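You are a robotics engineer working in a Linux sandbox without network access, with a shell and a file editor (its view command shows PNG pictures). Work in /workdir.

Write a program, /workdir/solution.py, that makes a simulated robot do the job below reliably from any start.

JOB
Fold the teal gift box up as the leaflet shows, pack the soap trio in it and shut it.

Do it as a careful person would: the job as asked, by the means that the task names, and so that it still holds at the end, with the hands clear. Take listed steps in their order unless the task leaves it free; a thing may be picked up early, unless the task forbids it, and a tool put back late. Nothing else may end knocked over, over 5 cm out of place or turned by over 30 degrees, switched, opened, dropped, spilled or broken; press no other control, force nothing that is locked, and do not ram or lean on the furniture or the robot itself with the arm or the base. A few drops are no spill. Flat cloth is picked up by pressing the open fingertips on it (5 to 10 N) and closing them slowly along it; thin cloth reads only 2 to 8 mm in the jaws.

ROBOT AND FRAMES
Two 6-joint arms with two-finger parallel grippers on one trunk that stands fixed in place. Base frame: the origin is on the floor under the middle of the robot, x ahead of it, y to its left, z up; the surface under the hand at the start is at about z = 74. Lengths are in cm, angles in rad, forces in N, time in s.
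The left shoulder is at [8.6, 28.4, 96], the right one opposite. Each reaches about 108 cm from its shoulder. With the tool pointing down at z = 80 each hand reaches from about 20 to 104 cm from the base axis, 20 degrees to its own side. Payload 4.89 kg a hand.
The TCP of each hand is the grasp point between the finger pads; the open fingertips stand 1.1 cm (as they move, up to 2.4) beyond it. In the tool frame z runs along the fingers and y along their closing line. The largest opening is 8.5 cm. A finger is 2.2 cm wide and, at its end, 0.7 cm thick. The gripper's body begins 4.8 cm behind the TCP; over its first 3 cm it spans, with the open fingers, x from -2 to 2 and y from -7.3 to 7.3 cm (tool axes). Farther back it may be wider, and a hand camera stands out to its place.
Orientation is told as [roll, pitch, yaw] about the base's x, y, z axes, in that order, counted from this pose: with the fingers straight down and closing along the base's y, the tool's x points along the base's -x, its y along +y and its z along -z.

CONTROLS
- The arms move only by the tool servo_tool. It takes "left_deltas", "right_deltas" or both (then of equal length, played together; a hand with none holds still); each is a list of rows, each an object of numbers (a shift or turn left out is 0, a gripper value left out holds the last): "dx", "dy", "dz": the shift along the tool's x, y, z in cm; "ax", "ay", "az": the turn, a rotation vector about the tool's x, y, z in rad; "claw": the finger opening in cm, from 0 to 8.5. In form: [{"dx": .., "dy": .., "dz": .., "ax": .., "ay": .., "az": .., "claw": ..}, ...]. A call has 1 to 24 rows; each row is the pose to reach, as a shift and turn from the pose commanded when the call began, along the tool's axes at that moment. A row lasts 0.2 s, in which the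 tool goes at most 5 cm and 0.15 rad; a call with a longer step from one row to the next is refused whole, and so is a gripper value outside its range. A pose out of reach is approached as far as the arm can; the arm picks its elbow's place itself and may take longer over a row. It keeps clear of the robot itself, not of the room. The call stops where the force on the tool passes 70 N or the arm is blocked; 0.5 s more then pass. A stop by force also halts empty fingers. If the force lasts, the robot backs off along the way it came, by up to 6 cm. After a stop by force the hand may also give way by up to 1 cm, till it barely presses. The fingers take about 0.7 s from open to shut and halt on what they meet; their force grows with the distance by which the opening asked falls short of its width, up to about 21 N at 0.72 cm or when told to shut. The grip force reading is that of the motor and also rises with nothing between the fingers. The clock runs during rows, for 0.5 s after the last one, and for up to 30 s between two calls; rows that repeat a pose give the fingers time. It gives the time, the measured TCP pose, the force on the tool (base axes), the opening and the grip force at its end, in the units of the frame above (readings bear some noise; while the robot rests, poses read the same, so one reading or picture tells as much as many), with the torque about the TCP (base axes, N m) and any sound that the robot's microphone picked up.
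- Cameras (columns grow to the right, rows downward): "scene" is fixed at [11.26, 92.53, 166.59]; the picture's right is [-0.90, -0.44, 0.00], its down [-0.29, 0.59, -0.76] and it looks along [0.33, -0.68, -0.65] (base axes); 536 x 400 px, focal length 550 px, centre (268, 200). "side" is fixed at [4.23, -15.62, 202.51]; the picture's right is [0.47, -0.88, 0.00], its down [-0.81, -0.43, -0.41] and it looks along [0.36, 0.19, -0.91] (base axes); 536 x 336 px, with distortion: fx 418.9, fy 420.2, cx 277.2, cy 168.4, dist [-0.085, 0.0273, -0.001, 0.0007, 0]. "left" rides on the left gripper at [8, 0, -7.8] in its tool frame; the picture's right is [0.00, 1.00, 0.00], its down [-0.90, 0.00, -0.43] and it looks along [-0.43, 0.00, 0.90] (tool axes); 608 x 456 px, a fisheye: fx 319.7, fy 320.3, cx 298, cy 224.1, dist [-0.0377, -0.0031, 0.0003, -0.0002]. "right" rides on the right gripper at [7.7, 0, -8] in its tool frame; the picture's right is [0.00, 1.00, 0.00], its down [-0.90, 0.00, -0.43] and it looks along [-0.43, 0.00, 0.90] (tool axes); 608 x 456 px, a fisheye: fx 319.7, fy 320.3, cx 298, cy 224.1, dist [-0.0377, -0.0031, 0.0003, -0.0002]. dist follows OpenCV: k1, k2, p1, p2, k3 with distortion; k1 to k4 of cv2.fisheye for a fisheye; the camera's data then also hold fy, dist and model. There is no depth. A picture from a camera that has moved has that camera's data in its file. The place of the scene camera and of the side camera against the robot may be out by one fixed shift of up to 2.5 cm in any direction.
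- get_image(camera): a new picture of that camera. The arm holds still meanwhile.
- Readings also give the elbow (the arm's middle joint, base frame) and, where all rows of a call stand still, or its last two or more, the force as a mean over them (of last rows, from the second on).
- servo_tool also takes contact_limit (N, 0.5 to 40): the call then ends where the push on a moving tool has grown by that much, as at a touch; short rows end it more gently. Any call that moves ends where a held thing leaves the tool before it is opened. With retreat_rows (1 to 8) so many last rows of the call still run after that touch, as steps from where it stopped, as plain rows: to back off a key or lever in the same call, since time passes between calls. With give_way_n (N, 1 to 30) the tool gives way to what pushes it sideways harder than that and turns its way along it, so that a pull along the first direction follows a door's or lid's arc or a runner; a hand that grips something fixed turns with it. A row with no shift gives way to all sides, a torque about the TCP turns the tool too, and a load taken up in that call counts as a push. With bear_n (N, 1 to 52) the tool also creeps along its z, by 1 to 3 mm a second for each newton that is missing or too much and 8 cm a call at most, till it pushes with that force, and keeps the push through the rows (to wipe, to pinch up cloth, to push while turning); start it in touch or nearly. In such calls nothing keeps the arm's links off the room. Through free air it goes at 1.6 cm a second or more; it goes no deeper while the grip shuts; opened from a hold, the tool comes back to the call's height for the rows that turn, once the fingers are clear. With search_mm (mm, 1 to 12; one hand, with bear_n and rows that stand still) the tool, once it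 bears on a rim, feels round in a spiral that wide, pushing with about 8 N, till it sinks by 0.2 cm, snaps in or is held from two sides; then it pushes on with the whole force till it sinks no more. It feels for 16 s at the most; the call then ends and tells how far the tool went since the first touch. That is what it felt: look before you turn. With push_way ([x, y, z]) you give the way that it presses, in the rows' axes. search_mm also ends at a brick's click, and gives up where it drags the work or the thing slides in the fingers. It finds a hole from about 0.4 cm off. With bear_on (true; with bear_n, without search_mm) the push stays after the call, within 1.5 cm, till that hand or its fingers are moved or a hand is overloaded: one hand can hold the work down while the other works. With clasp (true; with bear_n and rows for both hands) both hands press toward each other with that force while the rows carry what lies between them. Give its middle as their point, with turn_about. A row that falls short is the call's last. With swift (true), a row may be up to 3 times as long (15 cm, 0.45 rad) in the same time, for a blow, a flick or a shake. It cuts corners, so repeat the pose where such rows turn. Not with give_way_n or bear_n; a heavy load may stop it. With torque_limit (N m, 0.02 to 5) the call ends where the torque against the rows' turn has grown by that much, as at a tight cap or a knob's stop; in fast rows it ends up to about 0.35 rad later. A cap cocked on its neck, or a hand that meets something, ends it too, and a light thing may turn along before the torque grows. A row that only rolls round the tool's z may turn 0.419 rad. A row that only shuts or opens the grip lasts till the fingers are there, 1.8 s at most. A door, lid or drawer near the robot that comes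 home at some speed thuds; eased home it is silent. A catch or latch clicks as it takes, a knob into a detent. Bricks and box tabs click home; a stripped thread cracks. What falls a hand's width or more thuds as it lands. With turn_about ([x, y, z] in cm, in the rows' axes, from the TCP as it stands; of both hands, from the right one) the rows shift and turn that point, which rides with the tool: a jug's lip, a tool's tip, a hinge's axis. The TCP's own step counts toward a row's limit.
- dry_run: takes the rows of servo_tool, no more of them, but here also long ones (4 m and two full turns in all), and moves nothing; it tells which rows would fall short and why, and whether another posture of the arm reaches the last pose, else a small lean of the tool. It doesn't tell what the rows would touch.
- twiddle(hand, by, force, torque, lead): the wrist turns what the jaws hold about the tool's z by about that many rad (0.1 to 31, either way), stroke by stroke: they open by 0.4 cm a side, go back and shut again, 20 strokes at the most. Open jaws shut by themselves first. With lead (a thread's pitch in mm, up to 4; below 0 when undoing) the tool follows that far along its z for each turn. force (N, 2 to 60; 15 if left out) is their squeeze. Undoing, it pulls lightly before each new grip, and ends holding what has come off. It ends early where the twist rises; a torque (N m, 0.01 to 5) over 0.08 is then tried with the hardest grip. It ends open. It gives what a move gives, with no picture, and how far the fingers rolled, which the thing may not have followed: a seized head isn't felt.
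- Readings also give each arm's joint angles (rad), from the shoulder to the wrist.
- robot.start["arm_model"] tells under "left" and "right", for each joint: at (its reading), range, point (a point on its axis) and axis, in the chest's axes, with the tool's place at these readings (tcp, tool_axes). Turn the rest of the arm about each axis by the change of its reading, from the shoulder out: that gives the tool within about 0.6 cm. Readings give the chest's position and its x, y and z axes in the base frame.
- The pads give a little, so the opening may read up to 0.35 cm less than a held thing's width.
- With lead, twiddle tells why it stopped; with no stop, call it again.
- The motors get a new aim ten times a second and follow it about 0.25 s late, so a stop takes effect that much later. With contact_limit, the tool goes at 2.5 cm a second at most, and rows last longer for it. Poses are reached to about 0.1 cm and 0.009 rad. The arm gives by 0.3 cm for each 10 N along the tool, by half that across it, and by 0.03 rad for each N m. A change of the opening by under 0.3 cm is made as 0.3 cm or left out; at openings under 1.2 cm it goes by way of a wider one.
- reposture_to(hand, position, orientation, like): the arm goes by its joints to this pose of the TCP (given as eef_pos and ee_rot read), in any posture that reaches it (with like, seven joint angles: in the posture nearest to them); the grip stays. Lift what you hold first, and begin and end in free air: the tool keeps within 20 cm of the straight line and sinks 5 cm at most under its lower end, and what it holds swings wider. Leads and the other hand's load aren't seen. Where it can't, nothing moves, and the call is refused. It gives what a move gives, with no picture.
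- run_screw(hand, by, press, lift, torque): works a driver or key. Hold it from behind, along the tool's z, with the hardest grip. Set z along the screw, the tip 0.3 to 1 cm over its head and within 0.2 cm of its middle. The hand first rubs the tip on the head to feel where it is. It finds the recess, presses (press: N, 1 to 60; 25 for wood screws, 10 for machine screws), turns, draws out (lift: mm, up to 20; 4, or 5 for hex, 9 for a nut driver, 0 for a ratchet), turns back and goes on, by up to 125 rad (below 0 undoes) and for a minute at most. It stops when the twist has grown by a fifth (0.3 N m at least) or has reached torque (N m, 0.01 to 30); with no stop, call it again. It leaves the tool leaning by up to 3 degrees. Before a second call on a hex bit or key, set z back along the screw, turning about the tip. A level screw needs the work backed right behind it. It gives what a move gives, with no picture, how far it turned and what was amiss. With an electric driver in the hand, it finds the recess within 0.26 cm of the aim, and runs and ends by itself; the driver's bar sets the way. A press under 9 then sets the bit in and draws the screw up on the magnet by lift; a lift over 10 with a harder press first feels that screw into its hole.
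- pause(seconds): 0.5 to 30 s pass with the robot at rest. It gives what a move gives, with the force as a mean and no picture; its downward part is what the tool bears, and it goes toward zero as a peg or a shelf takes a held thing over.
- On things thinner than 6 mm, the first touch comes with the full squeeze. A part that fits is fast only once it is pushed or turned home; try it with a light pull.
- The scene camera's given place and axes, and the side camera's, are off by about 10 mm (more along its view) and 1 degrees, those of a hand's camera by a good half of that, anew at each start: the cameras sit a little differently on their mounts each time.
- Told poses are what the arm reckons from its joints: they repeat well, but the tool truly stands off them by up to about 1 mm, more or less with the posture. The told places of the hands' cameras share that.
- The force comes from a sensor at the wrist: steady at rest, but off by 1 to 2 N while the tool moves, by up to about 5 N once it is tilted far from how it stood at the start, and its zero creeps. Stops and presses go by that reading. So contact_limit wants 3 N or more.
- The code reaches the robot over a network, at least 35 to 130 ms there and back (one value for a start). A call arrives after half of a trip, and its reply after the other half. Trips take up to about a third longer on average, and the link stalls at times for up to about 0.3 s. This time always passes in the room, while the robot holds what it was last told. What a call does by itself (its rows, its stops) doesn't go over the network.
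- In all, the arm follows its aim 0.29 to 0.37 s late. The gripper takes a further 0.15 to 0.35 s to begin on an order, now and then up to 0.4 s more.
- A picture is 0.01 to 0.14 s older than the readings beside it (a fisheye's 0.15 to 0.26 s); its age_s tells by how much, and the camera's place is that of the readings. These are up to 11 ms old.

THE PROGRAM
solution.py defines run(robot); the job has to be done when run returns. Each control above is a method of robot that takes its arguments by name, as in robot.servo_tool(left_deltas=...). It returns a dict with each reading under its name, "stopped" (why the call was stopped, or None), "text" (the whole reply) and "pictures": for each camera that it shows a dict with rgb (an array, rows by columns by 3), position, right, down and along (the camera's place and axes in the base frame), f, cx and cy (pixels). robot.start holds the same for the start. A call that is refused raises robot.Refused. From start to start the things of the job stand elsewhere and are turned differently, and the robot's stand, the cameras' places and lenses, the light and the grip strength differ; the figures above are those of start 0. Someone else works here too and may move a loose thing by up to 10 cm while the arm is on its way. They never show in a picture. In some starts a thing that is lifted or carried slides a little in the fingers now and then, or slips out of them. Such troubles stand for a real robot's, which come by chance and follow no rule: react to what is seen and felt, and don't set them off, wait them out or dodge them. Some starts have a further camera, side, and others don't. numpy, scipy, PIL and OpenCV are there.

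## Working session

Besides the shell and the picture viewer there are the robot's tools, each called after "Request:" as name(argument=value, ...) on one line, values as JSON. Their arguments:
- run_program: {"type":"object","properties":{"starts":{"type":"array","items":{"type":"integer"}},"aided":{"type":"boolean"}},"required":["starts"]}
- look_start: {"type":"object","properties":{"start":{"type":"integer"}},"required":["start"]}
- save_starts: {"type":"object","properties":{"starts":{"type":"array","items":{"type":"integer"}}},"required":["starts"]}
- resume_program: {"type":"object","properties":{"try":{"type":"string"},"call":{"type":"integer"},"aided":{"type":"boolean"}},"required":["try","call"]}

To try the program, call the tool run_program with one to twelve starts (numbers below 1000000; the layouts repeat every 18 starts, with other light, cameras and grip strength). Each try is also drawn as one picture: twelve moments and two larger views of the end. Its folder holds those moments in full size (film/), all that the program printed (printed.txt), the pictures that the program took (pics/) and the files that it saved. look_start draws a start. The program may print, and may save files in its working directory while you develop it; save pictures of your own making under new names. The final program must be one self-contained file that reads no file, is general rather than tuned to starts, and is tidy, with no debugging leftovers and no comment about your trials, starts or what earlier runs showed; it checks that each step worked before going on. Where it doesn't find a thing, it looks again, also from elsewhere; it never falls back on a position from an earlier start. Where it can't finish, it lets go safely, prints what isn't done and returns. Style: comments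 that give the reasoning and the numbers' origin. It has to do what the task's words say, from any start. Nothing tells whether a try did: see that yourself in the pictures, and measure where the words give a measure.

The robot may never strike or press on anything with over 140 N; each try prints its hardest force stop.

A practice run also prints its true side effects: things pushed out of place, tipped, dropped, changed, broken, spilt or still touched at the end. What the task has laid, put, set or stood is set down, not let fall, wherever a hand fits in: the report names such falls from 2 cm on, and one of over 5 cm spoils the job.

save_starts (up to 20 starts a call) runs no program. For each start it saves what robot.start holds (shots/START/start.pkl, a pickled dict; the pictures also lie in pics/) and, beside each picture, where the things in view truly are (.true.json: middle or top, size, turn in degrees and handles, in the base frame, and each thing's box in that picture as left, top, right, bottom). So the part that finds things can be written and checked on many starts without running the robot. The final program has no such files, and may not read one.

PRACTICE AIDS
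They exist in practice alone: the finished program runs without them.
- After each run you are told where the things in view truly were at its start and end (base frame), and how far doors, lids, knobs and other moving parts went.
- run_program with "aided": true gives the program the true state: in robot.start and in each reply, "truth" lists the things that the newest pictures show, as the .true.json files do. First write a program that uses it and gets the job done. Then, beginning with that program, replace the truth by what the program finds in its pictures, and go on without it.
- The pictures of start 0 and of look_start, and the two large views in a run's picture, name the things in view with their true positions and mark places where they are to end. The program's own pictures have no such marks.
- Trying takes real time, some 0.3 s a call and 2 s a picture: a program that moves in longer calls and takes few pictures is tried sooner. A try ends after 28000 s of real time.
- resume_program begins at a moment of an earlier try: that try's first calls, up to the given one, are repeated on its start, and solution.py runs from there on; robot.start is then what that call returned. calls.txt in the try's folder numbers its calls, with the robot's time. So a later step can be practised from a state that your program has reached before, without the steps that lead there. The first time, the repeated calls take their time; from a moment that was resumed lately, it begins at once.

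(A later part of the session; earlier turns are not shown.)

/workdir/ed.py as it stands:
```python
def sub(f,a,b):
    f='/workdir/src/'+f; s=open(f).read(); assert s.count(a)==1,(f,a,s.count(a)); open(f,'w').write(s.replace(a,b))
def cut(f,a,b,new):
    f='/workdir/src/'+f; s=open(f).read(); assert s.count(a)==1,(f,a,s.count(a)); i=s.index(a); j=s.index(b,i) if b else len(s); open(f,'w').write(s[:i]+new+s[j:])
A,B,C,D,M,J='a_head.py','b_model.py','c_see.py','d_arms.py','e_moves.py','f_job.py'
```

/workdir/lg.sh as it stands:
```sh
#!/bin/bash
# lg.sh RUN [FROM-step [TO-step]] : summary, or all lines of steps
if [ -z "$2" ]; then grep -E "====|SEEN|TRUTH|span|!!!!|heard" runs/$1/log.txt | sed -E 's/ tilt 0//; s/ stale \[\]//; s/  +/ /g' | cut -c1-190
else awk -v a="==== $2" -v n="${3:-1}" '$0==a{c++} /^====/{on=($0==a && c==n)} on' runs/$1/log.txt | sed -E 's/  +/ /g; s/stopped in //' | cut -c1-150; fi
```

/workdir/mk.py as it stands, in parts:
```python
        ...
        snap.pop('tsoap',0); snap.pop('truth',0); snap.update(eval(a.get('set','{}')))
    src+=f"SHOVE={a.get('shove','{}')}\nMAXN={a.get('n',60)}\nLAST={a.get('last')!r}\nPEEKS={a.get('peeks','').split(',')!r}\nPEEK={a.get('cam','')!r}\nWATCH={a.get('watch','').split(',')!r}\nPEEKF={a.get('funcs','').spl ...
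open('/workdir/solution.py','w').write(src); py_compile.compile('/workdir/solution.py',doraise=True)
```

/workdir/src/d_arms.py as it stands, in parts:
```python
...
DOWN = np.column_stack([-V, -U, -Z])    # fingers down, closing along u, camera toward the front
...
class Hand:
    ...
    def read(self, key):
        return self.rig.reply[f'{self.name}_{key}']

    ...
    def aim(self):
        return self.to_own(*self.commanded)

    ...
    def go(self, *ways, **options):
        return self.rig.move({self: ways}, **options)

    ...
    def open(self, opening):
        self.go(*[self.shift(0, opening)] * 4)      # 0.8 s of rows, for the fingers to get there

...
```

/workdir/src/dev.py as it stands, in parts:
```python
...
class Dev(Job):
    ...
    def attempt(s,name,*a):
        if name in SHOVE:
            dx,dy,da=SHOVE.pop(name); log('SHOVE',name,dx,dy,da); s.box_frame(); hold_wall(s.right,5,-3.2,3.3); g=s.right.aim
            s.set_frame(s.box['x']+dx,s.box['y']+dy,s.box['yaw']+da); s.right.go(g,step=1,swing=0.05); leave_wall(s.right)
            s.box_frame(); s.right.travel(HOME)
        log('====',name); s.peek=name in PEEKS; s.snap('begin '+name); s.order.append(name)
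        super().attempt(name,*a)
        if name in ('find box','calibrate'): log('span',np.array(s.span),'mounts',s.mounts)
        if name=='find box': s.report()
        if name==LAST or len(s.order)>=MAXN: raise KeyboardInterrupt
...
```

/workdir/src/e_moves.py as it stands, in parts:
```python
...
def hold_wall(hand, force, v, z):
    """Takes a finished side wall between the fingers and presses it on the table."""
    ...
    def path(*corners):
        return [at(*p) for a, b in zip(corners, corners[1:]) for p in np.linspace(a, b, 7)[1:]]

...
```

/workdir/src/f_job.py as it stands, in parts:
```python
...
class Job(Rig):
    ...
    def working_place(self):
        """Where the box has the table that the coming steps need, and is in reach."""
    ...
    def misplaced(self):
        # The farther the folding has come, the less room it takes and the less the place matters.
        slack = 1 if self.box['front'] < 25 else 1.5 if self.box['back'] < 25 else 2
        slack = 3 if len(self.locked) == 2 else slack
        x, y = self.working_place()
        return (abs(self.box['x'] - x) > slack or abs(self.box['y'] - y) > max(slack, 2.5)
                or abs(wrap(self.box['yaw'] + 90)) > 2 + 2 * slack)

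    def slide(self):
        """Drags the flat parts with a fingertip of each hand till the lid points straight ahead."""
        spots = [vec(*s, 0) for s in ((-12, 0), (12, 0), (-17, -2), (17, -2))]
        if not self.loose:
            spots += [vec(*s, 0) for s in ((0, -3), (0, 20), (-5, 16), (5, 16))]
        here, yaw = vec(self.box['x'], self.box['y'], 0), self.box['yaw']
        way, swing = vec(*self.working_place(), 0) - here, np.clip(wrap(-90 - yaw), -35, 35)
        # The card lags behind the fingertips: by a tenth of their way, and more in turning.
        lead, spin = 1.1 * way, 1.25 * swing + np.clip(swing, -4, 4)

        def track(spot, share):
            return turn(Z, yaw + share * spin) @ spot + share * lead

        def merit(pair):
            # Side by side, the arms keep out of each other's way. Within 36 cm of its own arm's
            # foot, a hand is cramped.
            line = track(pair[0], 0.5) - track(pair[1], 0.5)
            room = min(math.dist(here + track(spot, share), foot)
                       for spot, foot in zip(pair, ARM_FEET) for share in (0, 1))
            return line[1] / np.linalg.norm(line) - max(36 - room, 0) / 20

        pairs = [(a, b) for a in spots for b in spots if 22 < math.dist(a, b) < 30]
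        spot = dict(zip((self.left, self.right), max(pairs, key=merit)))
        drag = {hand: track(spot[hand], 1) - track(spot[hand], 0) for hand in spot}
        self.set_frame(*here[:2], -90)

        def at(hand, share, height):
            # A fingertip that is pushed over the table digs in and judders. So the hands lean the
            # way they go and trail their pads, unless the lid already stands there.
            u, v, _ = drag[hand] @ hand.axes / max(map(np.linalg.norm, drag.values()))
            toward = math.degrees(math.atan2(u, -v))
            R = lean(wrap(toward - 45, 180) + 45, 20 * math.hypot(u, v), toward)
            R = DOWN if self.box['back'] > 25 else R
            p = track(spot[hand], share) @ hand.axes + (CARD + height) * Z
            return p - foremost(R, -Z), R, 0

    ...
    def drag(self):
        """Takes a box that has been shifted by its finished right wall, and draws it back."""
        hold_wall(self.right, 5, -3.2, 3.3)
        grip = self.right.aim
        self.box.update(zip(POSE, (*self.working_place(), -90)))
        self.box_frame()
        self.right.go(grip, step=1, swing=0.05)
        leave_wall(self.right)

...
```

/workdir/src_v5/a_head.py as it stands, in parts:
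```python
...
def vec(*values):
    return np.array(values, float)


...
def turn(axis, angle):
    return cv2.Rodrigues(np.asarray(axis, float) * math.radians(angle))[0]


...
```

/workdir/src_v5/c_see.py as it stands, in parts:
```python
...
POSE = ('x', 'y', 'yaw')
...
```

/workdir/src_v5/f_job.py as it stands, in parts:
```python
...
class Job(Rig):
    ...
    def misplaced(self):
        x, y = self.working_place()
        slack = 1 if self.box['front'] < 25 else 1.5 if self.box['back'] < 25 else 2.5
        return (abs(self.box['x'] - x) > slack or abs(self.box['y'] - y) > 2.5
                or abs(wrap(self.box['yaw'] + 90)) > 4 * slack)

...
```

```bash
cd /workdir; cat > /tmp/e.py <<'EOF'
import sys; sys.path.insert(0,'/workdir')
from ed import *
cut(J,"        slack = 1 if self.box['front'] < 25 else 1.5","        x, y = self.working_place()",
"""        slack = 1 if self.box['front'] < 25 else 1.5 if self.box['back'] < 25 else 2.5
        slack = 6 if self.packed else 3 if len(self.locked) == 2 else slack
""")
cut(J,"        spots = [vec(*s, 0) for s in ((-12, 0), (12, 0), (-17, -2), (17, -2))]","        here, yaw = vec(",
"""        spots = [(-12, 0), (12, 0), (-17, -2), (17, -2)]
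        if not self.loose:
            spots += [(0, -3), (0, 20), (-5, 16), (5, 16)]
        pairs = [(a, b) for a in spots for b in spots if 22 < math.dist(a, b) < 30]
        if self.box['back'] > 25:   # only the flaps' far ends are clear of the lid and the ears
            pairs = [((-17, -3), (17, -3))]
""")
sub(J,"            return turn(Z, yaw + share * spin) @ spot + share * lead","            return turn(Z, yaw + share * spin) @ vec(*spot, 0) + share * lead")
sub(J,"        pairs = [(a, b) for a in spots for b in spots if 22 < math.dist(a, b) < 30]\n        spot = dict","        spot = dict")
sub(J,"            # way they go and trail their pads, unless the lid already stands there.\n","            # way they go and trail their pads.\n")
sub(J,"            R = DOWN if self.box['back'] > 25 else R\n","")
cut(J,"        hold_wall(self.right, 5, -3.2, 3.3)\n        grip","        self.box.update(zip(POSE, (*self.working_place(), -90)))",
"""        hold_wall(self.right, 5, -3.2, 3.3)
        grip = self.right.position + 0.3 * Z, self.right.aim[1]     # a box pressed down would judder
        self.right.go(grip, step=0.3)
""")
EOF
python3 /tmp/e.py; ./lg.sh 081_start315 | cut -c1-170; grep -n "begin" runs/081_start315/snap.jsonl | cut -c1-60
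```

```text
==== find box
span [17.5 64.5] mounts {'left': array([ 0.06, 0.15, -0.93, -0.09, 0.4 , -0.3 ]), 'right': array([-0.04, -0.18, 0.38, -0.37, -0.35, 1.35])}
[10] t=9 SEEN (36.15 22.13 -64.4) agree 0.98 soap [ 40.93 -13.18 69.02 0.97]
 TRUTH (36.29 21.95 -64.1) soap ([41.3, -13.3, 75.4], -110.0)
==== set soap aside
[29] t=38 SEEN (36.07 22.04 -64.5) agree 0.92 soap [ 36. -29.24 -0.29 0.97]
 TRUTH (36.30 21.96 -64.0) soap ([36.6, -29.5, 75.4], -180.0)
==== slide box
[39] t=62 SEEN (33.90 0.68 -92.3) agree 0.98 soap [ 36.12 -29.4 179.59 0.98]
 TRUTH (34.11 0.50 -91.9) soap ([36.6, -29.5, 75.4], -180.0)
==== calibrate
[59] t=80 SEEN (34.15 0.49 -91.8) agree 0.98 soap [ 36.59 -29.62 179.78 0.97]
 TRUTH (34.11 0.50 -91.9) soap ([36.6, -29.5, 75.4], -180.0)
span [17.5 65. ] mounts {'left': array([-0.07, 0.24, -0.71, 0.01, 0.34, -0.78]), 'right': array([-0.33, 0.22, 0.68, -0.35, -0.04, 0.9 ])}
==== front wall
[83] t=133 SEEN (33.66 0.71 -91.7) front=90 Lfe=-21 Rfe=-21 agree 0.96 soap [ 36.6 -29.64 179.85 0.97]
 TRUTH (33.63 0.74 -91.6) front=89 Lfe=-22 Rfe=-22 soap ([36.6, -29.5, 75.4], -180.0)
==== raise tuck flap
[107] t=180 SEEN (34.39 0.84 -91.4) front=90 tuck=64 Lfe=-21 Rfe=-21 agree 0.96 soap [ 36.57 -29.63 179.9 0.97]
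 TRUTH (34.36 0.86 -91.5) front=89 Lfe=-22 Rfe=-22 soap ([36.6, -29.5, 75.4], -180.0) stale ['tuck']
==== back wall
[145] t=264 SEEN (34.62 0.73 -91.3) front=89 back=90 Lfe=-21 Lbe=-29 Rfe=-21 Rbe=-29 agree 0.95 soap [ 36.58 -29.63 179.85 0.97]
 TRUTH (34.60 0.73 -91.2) front=89 Lfe=-22 Lbe=-28 Rfe=-22 Rbe=-28 soap ([36.6, -29.5, 75.4], -180.0) stale ['back', 'front', 'lid']
==== slide box
!!!! Setback('stopped in row 7 (right hand): the force on the tool passed its limit at 70 N (the readings are from after the stop); the commanded pose is n
[157] t=285 SEEN (36.30 0.56 -90.8) front=89 back=84 Lfe=-21 Lbe=-30 Rfe=-21 Rbe=-31 agree 0.95 soap [ 36.59 -29.64 179.93 0.97]
 TRUTH (36.23 0.53 -90.9) front=89 Lfe=-22 Lbe=-28 Rfe=-22 Rbe=-28 soap ([36.6, -29.5, 75.4], -180.0) stale ['back', 'front', 'lid']
==== slide box
[166] t=299 SEEN (39.62 0.02 -89.5) front=90 back=81 Lfe=-22 Lbe=-30 Rfe=-21 Rbe=-30 agree 0.95 soap [ 36.56 -29.6 179.79 0.95]
 TRUTH (39.60 0.00 -89.4) front=89 Lfe=-22 Lbe=-28 Rfe=-22 Rbe=-28 soap ([36.6, -29.5, 75.4], -180.0) stale ['back', 'front', 'lid']
==== back wall
[184] t=348 SEEN (39.62 0.05 -89.5) front=89 back=93 Lfe=-21 Lbe=-29 Rfe=-22 Rbe=-29 agree 0.95 soap [ 36.61 -29.64 -0.12 0.96]
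 TRUTH (39.60 0.03 -89.4) front=89 back=80 Lfe=-22 Lbe=-28 Rfe=-22 Rbe=-28 soap ([36.6, -29.5, 75.4], -180.0) stale ['back', 'front', 'lid']
==== right ears
[206] t=399 SEEN (39.72 0.23 -88.9) front=84 back=84 Lfe=-22 Lbe=-30 Rfe=91 Rbe=89 agree 0.92 soap [ 36.62 -29.63 0.01 0.96]
 TRUTH (39.70 0.23 -89.4) front=89 back=93 Lfe=-22 Lbe=-28 Rfe=88 Rbe=89 soap ([36.6, -29.5, 75.4], -180.0) stale ['back', 'front', 'lid']
==== left ears
[228] t=451 SEEN (39.64 0.07 -89.2) front=86 back=82 Lfe=89 Lbe=91 Rfe=91 Rbe=89 agree 0.90 soap [ 36.6 -29.61 179.99 0.96]
 TRUTH (39.67 0.07 -89.1) front=83 back=83 Lfe=86 Lbe=90 Rfe=88 Rbe=89 soap ([36.6, -29.5, 75.4], -180.0) stale ['back', 'front', 'lid']
==== square walls
[250] t=507 SEEN (38.93 0.01 -91.3) front=91 back=92 Lfe=88 Lbe=93 Rfe=91 Rbe=90 agree 0.91 soap [ 36.58 -29.64 -0.17 0.96]
 TRUTH (38.90 0.00 -91.2) front=84 back=82 Lfe=86 Lbe=90 Rfe=88 Rbe=89 soap ([36.6, -29.5, 75.4], -180.0) stale ['back', 'front', 'lid']
==== slide box
!!!! Setback('something is in the way of the sliding fingers')
[261] t=524 SEEN (38.92 0.01 -91.3) front=90 back=92 Lfe=88 Lbe=92 Rfe=90 Rbe=89 agree 0.91 soap [ 36.58 -29.63 -180.02 0.96]
 TRUTH (38.93 0.03 -91.5) front=84 back=82 Lfe=86 Lbe=90 Rfe=88 Rbe=89 soap ([36.6, -29.5, 75.4], -180.0) stale ['back', 'front', 'lid']
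==== slide box
!!!! Setback('something is in the way of the sliding fingers')
[272] t=538 SEEN (38.93 0.03 -91.4) front=91 back=91 Lfe=91 Lbe=93 Rfe=90 Rbe=89 agree 0.92 soap [ 36.57 -29.64 179.91 0.97]
 TRUTH (38.93 0.03 -91.5) front=84 back=82 Lfe=86 Lbe=90 Rfe=88 Rbe=89 soap ([36.6, -29.5, 75.4], -180.0) stale ['back', 'front', 'lid']
==== slide box
!!!! Setback('something is in the way of the sliding fingers')
[283] t=554 SEEN (38.94 0.02 -91.4) front=90 back=91 Lfe=90 Lbe=92 Rfe=90 Rbe=89 agree 0.92 soap [ 36.64 -29.64 -0.13 0.96]
 TRUTH (38.93 0.00 -91.5) front=84 back=82 Lfe=86 Lbe=90 Rfe=88 Rbe=89 soap ([36.6, -29.5, 75.4], -180.0) stale ['back', 'front', 'lid']
==== slide box
!!!! Setback('something is in the way of the sliding fingers')
[294] t=569 SEEN (38.95 0.02 -91.4) front=91 back=90 Lfe=90 Lbe=92 Rfe=90 Rbe=89 agree 0.91 soap [ 36.63 -29.67 -0.14 0.96]
 TRUTH (38.93 0.03 -91.5) front=84 back=82 Lfe=86 Lbe=90 Rfe=88 Rbe=89 soap ([36.6, -29.5, 75.4], -180.0) stale ['back', 'front', 'lid']
==== slide box
!!!! Setback('something is in the way of the sliding fingers')
[305] t=583 SEEN (38.95 0.06 -91.4) front=90 back=90 Lfe=92 Lbe=93 Rfe=89 Rbe=90 agree 0.91 soap [ 36.61 -29.61 179.8 0.96]
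 TRUTH (38.93 0.03 -91.5) front=84 back=82 Lfe=86 Lbe=90 Rfe=88 Rbe=89 soap ([36.6, -29.5, 75.4], -180.0) stale ['back', 'front', 'lid']
==== slide box
!!!! Setback('something is in the way of the sliding fingers')
[316] t=598 SEEN (38.95 0.05 -91.4) front=91 back=90 Lfe=90 Lbe=92 Rfe=90 Rbe=90 agree 0.92 soap [ 36.59 -29.65 179.85 0.96]
 TRUTH (38.93 0.07 -91.5) front=84 back=82 Lfe=86 Lbe=90 Rfe=88 Rbe=89 soap ([36.6, -29.5, 75.4], -180.0) stale ['back', 'front', 'lid']
==== slide box
[325] t=612 SEEN (40.67 -0.03 -90.2) front=91 back=86 Lfe=90 Lbe=92 Rfe=90 Rbe=90 agree 0.92 soap [ 36.6 -29.68 180.39 0.96]
 TRUTH (40.63 -0.03 -90.3) front=84 back=82 Lfe=86 Lbe=90 Rfe=88 Rbe=89 soap ([36.6, -29.5, 75.4], -180.0) stale ['back', 'front', 'lid']
==== right side wall
 [361] close_side_wall:943 <l [ 3.11 -0.74 2.8 ] [ 1. -3. 28.]> r p=[ 8.99 -1.16 3.73] F=[ 2.2 -2.4 24.5] w=0.93 ['heard: click, click'] 
[375] t=700 SEEN (40.73 0.05 -90.2) front=90 back=88 Lfe=92 Lbe=92 Rfe=90 Rbe=90 Ro=90 Rt=93 Ri=87 agree 0.92 soap [ 36.61 -29.63 179.91 0.96]
 TRUTH (40.67 0.07 -90.3) front=90 back=86 Lfe=86 Lbe=90 Rfe=90 Rbe=90 Ro=90 Rt=89 Ri=91 soap ([36.6, -29.5, 75.4], -180.0) stale ['back', 'front', 'lid']
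==== left side wall
!!!! Setback('the fingers did not get astride the side wall')
[396] t=731 SEEN (33.50 9.76 -95.3) front=90 back=88 Lfe=88 Lbe=92 Rfe=90 Rbe=90 Ro=90 Rt=93 Ri=87 agree 0.91 soap [ 36.63 -29.73 180.43 0.98]
 TRUTH (33.43 9.73 -95.3) front=89 back=88 Lfe=86 Lbe=90 Rfe=90 Rbe=90 Ro=90 Rt=88 Ri=91 soap ([36.6, -29.5, 75.4], -180.0) stale ['back', 'front', 'lid']
==== drag box
[407] t=749 SEEN (40.99 0.09 -90.1) front=90 back=88 Lfe=87 Lbe=92 Rfe=90 Rbe=90 Ro=90 Rt=93 Ri=87 agree 0.91 soap [ 36.59 -29.67 180.48 0.96]
 TRUTH (40.97 0.10 -90.3) front=89 back=88 Lfe=86 Lbe=90 Rfe=90 Rbe=90 Ro=90 Rt=88 Ri=91 soap ([36.6, -29.5, 75.4], -180.0) stale ['back', 'front', 'lid']
==== left side wall
 [443] close_side_wall:940 l p=[ 8.99 -1.18 4.02] F=[-3.2 -1. -3.8] w=0.93 <r [ 8.99 -1.05 2.65] [ 1. -3. 32.]> ['heard: click, click'] 
[458] t=843 SEEN (41.05 0.30 -90.1) front=90 back=90 Lfe=90 Lbe=90 Lo=90 Lt=93 Li=87 Rfe=90 Rbe=90 Ro=90 Rt=93 Ri=87 agree 0.92 soap [ 36.59 -29.64 179.91 0.96]
 TRUTH (41.00 0.30 -90.0) front=89 back=88 Lfe=90 Lbe=90 Lo=90 Lt=90 Li=90 Rfe=90 Rbe=90 Ro=90 Rt=90 Ri=89 soap ([36.6, -29.5, 75.4], -180.0) stale ['lid']
==== open lid
[475] t=871 SEEN (41.10 0.34 -89.9) front=90 back=90 lid=-21 tuck=-6 Lfe=90 Lbe=90 Lo=90 Lt=93 Li=87 Rfe=90 Rbe=90 Ro=90 Rt=93 Ri=87 agree 0.92 soap [ 36.59 -29.64 180.14
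 TRUTH (41.00 0.33 -90.0) front=89 back=89 tuck=-7 Lfe=90 Lbe=90 Lo=90 Lt=90 Li=89 Rfe=90 Rbe=90 Ro=90 Rt=90 Ri=89 soap ([36.6, -29.5, 75.4], -180.0) stale ['lid']
==== pack soap
!!!! Setback('the box has been moved')
[511] t=924 SEEN (46.25 -3.43 -86.4) front=90 back=90 lid=-20 tuck=-6 Lfe=90 Lbe=90 Lo=90 Lt=93 Li=87 Rfe=90 Rbe=90 Ro=90 Rt=93 Ri=87 agree 0.91 soap [ 40.74 -19.64 90.19
 TRUTH (46.17 -3.40 -86.6) front=89 back=89 lid=-19 tuck=-7 Lfe=90 Lbe=90 Lo=90 Lt=90 Li=89 Rfe=90 Rbe=90 Ro=90 Rt=90 Ri=89 soap ([40.7, -19.6, 75.4], -90.0) stale ['lid'
==== drag box
[522] t=941 SEEN (41.00 0.05 -89.9) front=90 back=90 lid=-20 tuck=-6 Lfe=90 Lbe=90 Lo=90 Lt=93 Li=87 Rfe=90 Rbe=90 Ro=90 Rt=93 Ri=87 agree 0.91 soap [ 40.74 -21.19 90.47 
 TRUTH (40.90 0.07 -90.0) front=89 back=89 lid=-19 tuck=-7 Lfe=90 Lbe=90 Lo=90 Lt=90 Li=89 Rfe=90 Rbe=90 Ro=90 Rt=90 Ri=89 soap ([40.7, -19.6, 75.4], -90.0) stale ['lid']
==== pack soap
[544] t=976 SEEN (41.01 0.07 -90.0) front=90 back=90 lid=-20 tuck=-6 Lfe=90 Lbe=90 Lo=90 Lt=93 Li=87 Rfe=90 Rbe=90 Ro=90 Rt=93 Ri=87 agree 0.91 soap [40.53 0.12 90.39 0.9
 TRUTH (40.90 0.07 -90.0) front=90 back=89 lid=-19 tuck=-7 Lfe=90 Lbe=90 Lo=90 Lt=90 Li=89 Rfe=90 Rbe=90 Ro=90 Rt=90 Ri=89 soap ([40.5, 0.1, 75.7], -89.0) stale ['lid']
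==== tuck flap
[564] t=1018 SEEN (40.99 0.04 -90.2) front=90 back=90 lid=-6 tuck=68 Lfe=90 Lbe=90 Lo=90 Lt=93 Li=87 Rfe=90 Rbe=90 Ro=90 Rt=93 Ri=87 agree 0.90 soap [40.64 0.1 90.32 0.95
 TRUTH (40.97 0.03 -90.3) front=90 back=89 lid=-19 tuck=69 Lfe=90 Lbe=90 Lo=90 Lt=91 Li=88 Rfe=90 Rbe=90 Ro=90 Rt=90 Ri=89 soap ([40.6, 0.1, 75.7], -90.0) stale ['lid']
==== right wing
!!!! Setback('the fingers did not get astride the side wall')
[585] t=1054 SEEN (45.01 8.04 -101.7) front=90 back=90 lid=-6 tuck=68 Lfe=90 Lbe=90 Lo=90 Lt=93 Li=87 Rfe=90 Rbe=90 Ro=90 Rt=93 Ri=87 agree 0.81 soap [43.25 7.86 84.56 0.
 TRUTH (44.93 8.03 -102.0) front=90 back=91 lid=-7 tuck=69 Lfe=90 Lbe=90 Lo=90 Lt=91 Li=88 Rfe=90 Rbe=90 Ro=90 Rt=91 Ri=89 soap ([43.1, 7.3, 75.7], -92.0) stale ['lid']
==== drag box
[596] t=1074 SEEN (40.97 0.13 -90.1) front=90 back=90 lid=-6 tuck=68 Lfe=90 Lbe=90 Lo=90 Lt=93 Li=87 Rfe=90 Rbe=90 Ro=90 Rt=93 Ri=87 agree 0.85 soap [39.39 -0.27 96.26 0.
 TRUTH (40.93 0.13 -90.3) front=90 back=91 lid=-7 tuck=69 Lfe=90 Lbe=90 Lo=90 Lt=91 Li=88 Rfe=90 Rbe=90 Ro=90 Rt=91 Ri=88 soap ([39.3, -1.0, 75.7], -81.0) stale ['lid']
==== right wing
[613] t=1105 SEEN (41.09 0.11 -89.7) front=90 back=90 lid=-12 tuck=69 Lfe=90 Lbe=90 Lo=90 Lt=93 Li=87 Rfe=90 Rbe=90 Rw=98 Ro=90 Rt=93 Ri=87 agree 0.85 soap [39.41 -0.39 9
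 TRUTH (41.10 0.17 -90.0) front=90 back=90 lid=-7 tuck=68 Lfe=90 Lbe=90 Lo=90 Lt=92 Li=87 Rfe=90 Rbe=90 Rw=97 Ro=90 Rt=91 Ri=88 soap ([39.5, -0.9, 75.7], -81.0) stale ['l
==== left wing
[630] t=1139 SEEN (41.05 0.29 -89.4) front=90 back=90 lid=-11 tuck=68 Lfe=90 Lbe=90 Lw=103 Lo=90 Lt=93 Li=87 Rfe=90 Rbe=90 Rw=98 Ro=90 Rt=93 Ri=87 agree 0.86 soap [39.47 
 TRUTH (41.03 0.30 -89.7) front=90 back=89 lid=-10 tuck=68 Lfe=90 Lbe=90 Lw=101 Lo=90 Lt=92 Li=87 Rfe=90 Rbe=90 Rw=97 Ro=90 Rt=91 Ri=88 soap ([39.5, -0.4, 75.7], -81.0) s
==== shut lid
[652] t=1184 SEEN (38.78 0.08 -88.9) front=90 back=90 lid=78 tuck=93 Lfe=90 Lbe=90 Lw=103 Lo=90 Lt=93 Li=87 Rfe=90 Rbe=90 Rw=98 Ro=90 Rt=93 Ri=87 agree 0.90 soap [39.47 0
 TRUTH (38.83 0.20 -89.1) front=90 back=89 lid=76 tuck=68 Lfe=90 Lbe=90 Lw=101 Lo=90 Lt=92 Li=87 Rfe=90 Rbe=90 Rw=97 Ro=90 Rt=91 Ri=88 soap ([37.1, -0.5, 75.7], -81.0) st
==== shut lid
[667] t=1216 SEEN (38.79 0.11 -89.0) front=90 back=90 lid=78 tuck=90 Lfe=90 Lbe=90 Lw=103 Lo=90 Lt=93 Li=87 Rfe=90 Rbe=90 Rw=98 Ro=90 Rt=93 Ri=87 agree 0.90 soap [39.47 0
 TRUTH (38.83 0.20 -89.1) front=90 back=89 lid=77 tuck=68 Lfe=90 Lbe=90 Lw=101 Lo=90 Lt=92 Li=87 Rfe=90 Rbe=90 Rw=97 Ro=90 Rt=91 Ri=88 soap ([37.1, -0.5, 75.7], -81.0) st
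==== shut lid
[682] t=1248 SEEN (38.81 0.11 -89.0) front=90 back=90 lid=78 tuck=90 Lfe=90 Lbe=90 Lw=103 Lo=90 Lt=93 Li=87 Rfe=90 Rbe=90 Rw=98 Ro=90 Rt=93 Ri=87 agree 0.91 soap [39.47 0
 TRUTH (38.83 0.20 -89.1) front=90 back=89 lid=77 tuck=68 Lfe=90 Lbe=90 Lw=101 Lo=90 Lt=92 Li=87 Rfe=90 Rbe=90 Rw=97 Ro=90 Rt=91 Ri=88 soap ([37.1, -0.5, 75.7], -81.0) st
==== shut lid
[697] t=1280 SEEN (38.81 0.14 -88.9) front=90 back=90 lid=78 tuck=90 Lfe=90 Lbe=90 Lw=103 Lo=90 Lt=93 Li=87 Rfe=90 Rbe=90 Rw=98 Ro=90 Rt=93 Ri=87 agree 0.90 soap [39.47 0
 TRUTH (38.80 0.20 -89.4) front=90 back=89 lid=78 tuck=68 Lfe=90 Lbe=90 Lw=101 Lo=90 Lt=92 Li=87 Rfe=90 Rbe=90 Rw=97 Ro=90 Rt=91 Ri=88 soap ([37.1, -0.5, 75.7], -81.0) st
==== shut lid
[712] t=1311 SEEN (38.84 0.13 -89.0) front=90 back=90 lid=78 tuck=90 Lfe=90 Lbe=90 Lw=103 Lo=90 Lt=93 Li=87 Rfe=90 Rbe=90 Rw=98 Ro=90 Rt=93 Ri=87 agree 0.91 soap [39.47 0
 TRUTH (38.80 0.20 -89.4) front=90 back=89 lid=78 tuck=68 Lfe=90 Lbe=90 Lw=101 Lo=90 Lt=92 Li=87 Rfe=90 Rbe=90 Rw=97 Ro=90 Rt=91 Ri=88 soap ([37.1, -0.5, 75.7], -81.0) st
==== shut lid
[727] t=1342 SEEN (38.83 0.10 -89.1) front=90 back=90 lid=78 tuck=89 Lfe=90 Lbe=90 Lw=103 Lo=90 Lt=93 Li=87 Rfe=90 Rbe=90 Rw=98 Ro=90 Rt=93 Ri=87 agree 0.91 soap [39.47 0
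 TRUTH (38.80 0.20 -89.4) front=90 back=89 lid=78 tuck=68 Lfe=90 Lbe=90 Lw=101 Lo=90 Lt=92 Li=87 Rfe=90 Rbe=90 Rw=97 Ro=90 Rt=91 Ri=88 soap ([37.1, -0.5, 75.7], -81.0) st
1:{"tag": "begin find box", "n": 0, "box": {"x": 0.0, "y": 0
2:{"tag": "begin set soap aside", "n": 10, "box": {"x": 36.1
4:{"tag": "begin slide box", "n": 29, "box": {"x": 36.067847
6:{"tag": "begin calibrate", "n": 39, "box": {"x": 33.897779
8:{"tag": "begin front wall", "n": 59, "box": {"x": 34.14960
10:{"tag": "begin raise tuck flap", "n": 83, "box": {"x": 33
12:{"tag": "begin back wall", "n": 107, "box": {"x": 34.3929
14:{"tag": "begin slide box", "n": 145, "box": {"x": 34.6188
16:{"tag": "begin slide box", "n": 157, "box": {"x": 36.2975
18:{"tag": "begin back wall", "n": 166, "box": {"x": 39.6168
20:{"tag": "begin right ears", "n": 184, "box": {"x": 39.622
22:{"tag": "begin left ears", "n": 206, "box": {"x": 39.7159
24:{"tag": "begin square walls", "n": 228, "box": {"x": 39.6
26:{"tag": "begin slide box", "n": 250, "box": {"x": 38.9268
28:{"tag": "begin slide box", "n": 261, "box": {"x": 38.9228
30:{"tag": "begin slide box", "n": 272, "box": {"x": 38.9257
32:{"tag": "begin slide box", "n": 283, "box": {"x": 38.9410
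34:{"tag": "begin slide box", "n": 294, "box": {"x": 38.9516
36:{"tag": "begin slide box", "n": 305, "box": {"x": 38.9548
38:{"tag": "begin slide box", "n": 316, "box": {"x": 38.9516
40:{"tag": "begin right side wall", "n": 325, "box": {"x": 4
42:{"tag": "begin left side wall", "n": 382, "box": {"x": 40
44:{"tag": "begin drag box", "n": 396, "box": {"x": 33.49547
46:{"tag": "begin left side wall", "n": 407, "box": {"x": 40
48:{"tag": "begin open lid", "n": 458, "box": {"x": 41.05476
50:{"tag": "begin pack soap", "n": 482, "box": {"x": 41.1011
52:{"tag": "begin drag box", "n": 511, "box": {"x": 46.25045
54:{"tag": "begin pack soap", "n": 522, "box": {"x": 40.9957
56:{"tag": "begin tuck flap", "n": 544, "box": {"x": 41.0053
58:{"tag": "begin right wing", "n": 571, "box": {"x": 40.989
60:{"tag": "begin drag box", "n": 585, "box": {"x": 45.00599
62:{"tag": "begin right wing", "n": 596, "box": {"x": 40.965
64:{"tag": "begin left wing", "n": 613, "box": {"x": 41.0930
66:{"tag": "begin shut lid", "n": 630, "box": {"x": 41.04521
68:{"tag": "begin shut lid", "n": 652, "box": {"x": 38.78159
70:{"tag": "begin shut lid", "n": 667, "box": {"x": 38.78543
72:{"tag": "begin shut lid", "n": 682, "box": {"x": 38.81144
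74:{"tag": "begin shut lid", "n": 697, "box": {"x": 38.81162
76:{"tag": "begin shut lid", "n": 712, "box": {"x": 38.83617
```

```bash
cd /workdir; python3 - <<'EOF'
s=open('/workdir/src/dev.py').read()
s=s.replace("hold_wall(s.right,5,-3.2,3.3); g=s.right.aim","hold_wall(s.right,5,-3.2,3.3); g=s.right.position+0.3*Z,s.right.aim[1]; s.right.go(g,step=0.3)")
open('/workdir/src/dev.py','w').write(s)
EOF
./mk.py "shove={'left side wall':(-7,4,-8),'right wing':(4,8,-12)}"; sed -n '/def slide/,/# The soap/p' src/f_job.py
```

```text
    def slide(self):
        """Drags the flat parts with a fingertip of each hand till the lid points straight ahead."""
        spots = [(-12, 0), (12, 0), (-17, -2), (17, -2)]
        if not self.loose:
            spots += [(0, -3), (0, 20), (-5, 16), (5, 16)]
        pairs = [(a, b) for a in spots for b in spots if 22 < math.dist(a, b) < 30]
        if self.box['back'] > 25:   # only the flaps' far ends are clear of the lid and the ears
            pairs = [((-17, -3), (17, -3))]
        here, yaw = vec(self.box['x'], self.box['y'], 0), self.box['yaw']
        way, swing = vec(*self.working_place(), 0) - here, np.clip(wrap(-90 - yaw), -35, 35)
        # The card lags behind the fingertips: by a tenth of their way, and more in turning.
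        lead, spin = 1.1 * way, 1.25 * swing + np.clip(swing, -4, 4)

        def track(spot, share):
            return turn(Z, yaw + share * spin) @ vec(*spot, 0) + share * lead

        def merit(pair):
            # Side by side, the arms keep out of each other's way. Within 36 cm of its own arm's
            # foot, a hand is cramped.
            line = track(pair[0], 0.5) - track(pair[1], 0.5)
            room = min(math.dist(here + track(spot, share), foot)
                       for spot, foot in zip(pair, ARM_FEET) for share in (0, 1))
            return line[1] / np.linalg.norm(line) - max(36 - room, 0) / 20

        spot = dict(zip((self.left, self.right), max(pairs, key=merit)))
        drag = {hand: track(spot[hand], 1) - track(spot[hand], 0) for hand in spot}
        self.set_frame(*here[:2], -90)

        def at(hand, share, height):
            # A fingertip that is pushed over the table digs in and judders. So the hands lean the
            # way they go and trail their pads.
            u, v, _ = drag[hand] @ hand.axes / max(map(np.linalg.norm, drag.values()))
            toward = math.degrees(math.atan2(u, -v))
            R = lean(wrap(toward - 45, 180) + 45, 20 * math.hypot(u, v), toward)
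            p = track(spot[hand], share) @ hand.axes + (CARD + height) * Z
            return p - foremost(R, -Z), R, 0

        def both(*stations):
            return {hand: [at(hand, *station) for station in stations] for hand in spot}

        self.travel(both((0, 10)))
        if self.move(both((0, 0.6), (0, 0.6)), step=1, contact_limit=6):
            raise Setback('something is in the way of the sliding fingers')
        for hand in spot:
            hand.tare()
        # 0.3 cm too deep is a push of 10 N, which lets the pads take the card along.
        count = int(max(abs(spin) / 2.5, np.linalg.norm(lead) / 0.8, 4))
        self.move(both((0, 0), *[(k / count, -0.3) for k in range(count + 1)]))
        self.travel({hand: [hand.shift(10 * Z)] for hand in spot})
        self.box.update(zip(POSE, (*(here + way)[:2], wrap(yaw + swing))))

    def drag(self):
        """Takes a box that has been shifted by its finished right wall, and draws it back."""
        hold_wall(self.right, 5, -3.2, 3.3)
        grip = self.right.position + 0.3 * Z, self.right.aim[1]     # a box pressed down would judder
        self.right.go(grip, step=0.3)
        self.box.update(zip(POSE, (*self.working_place(), -90)))
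        self.box_frame()
        self.right.go(grip, step=1, swing=0.05)
        leave_wall(self.right)

    # The soap
```

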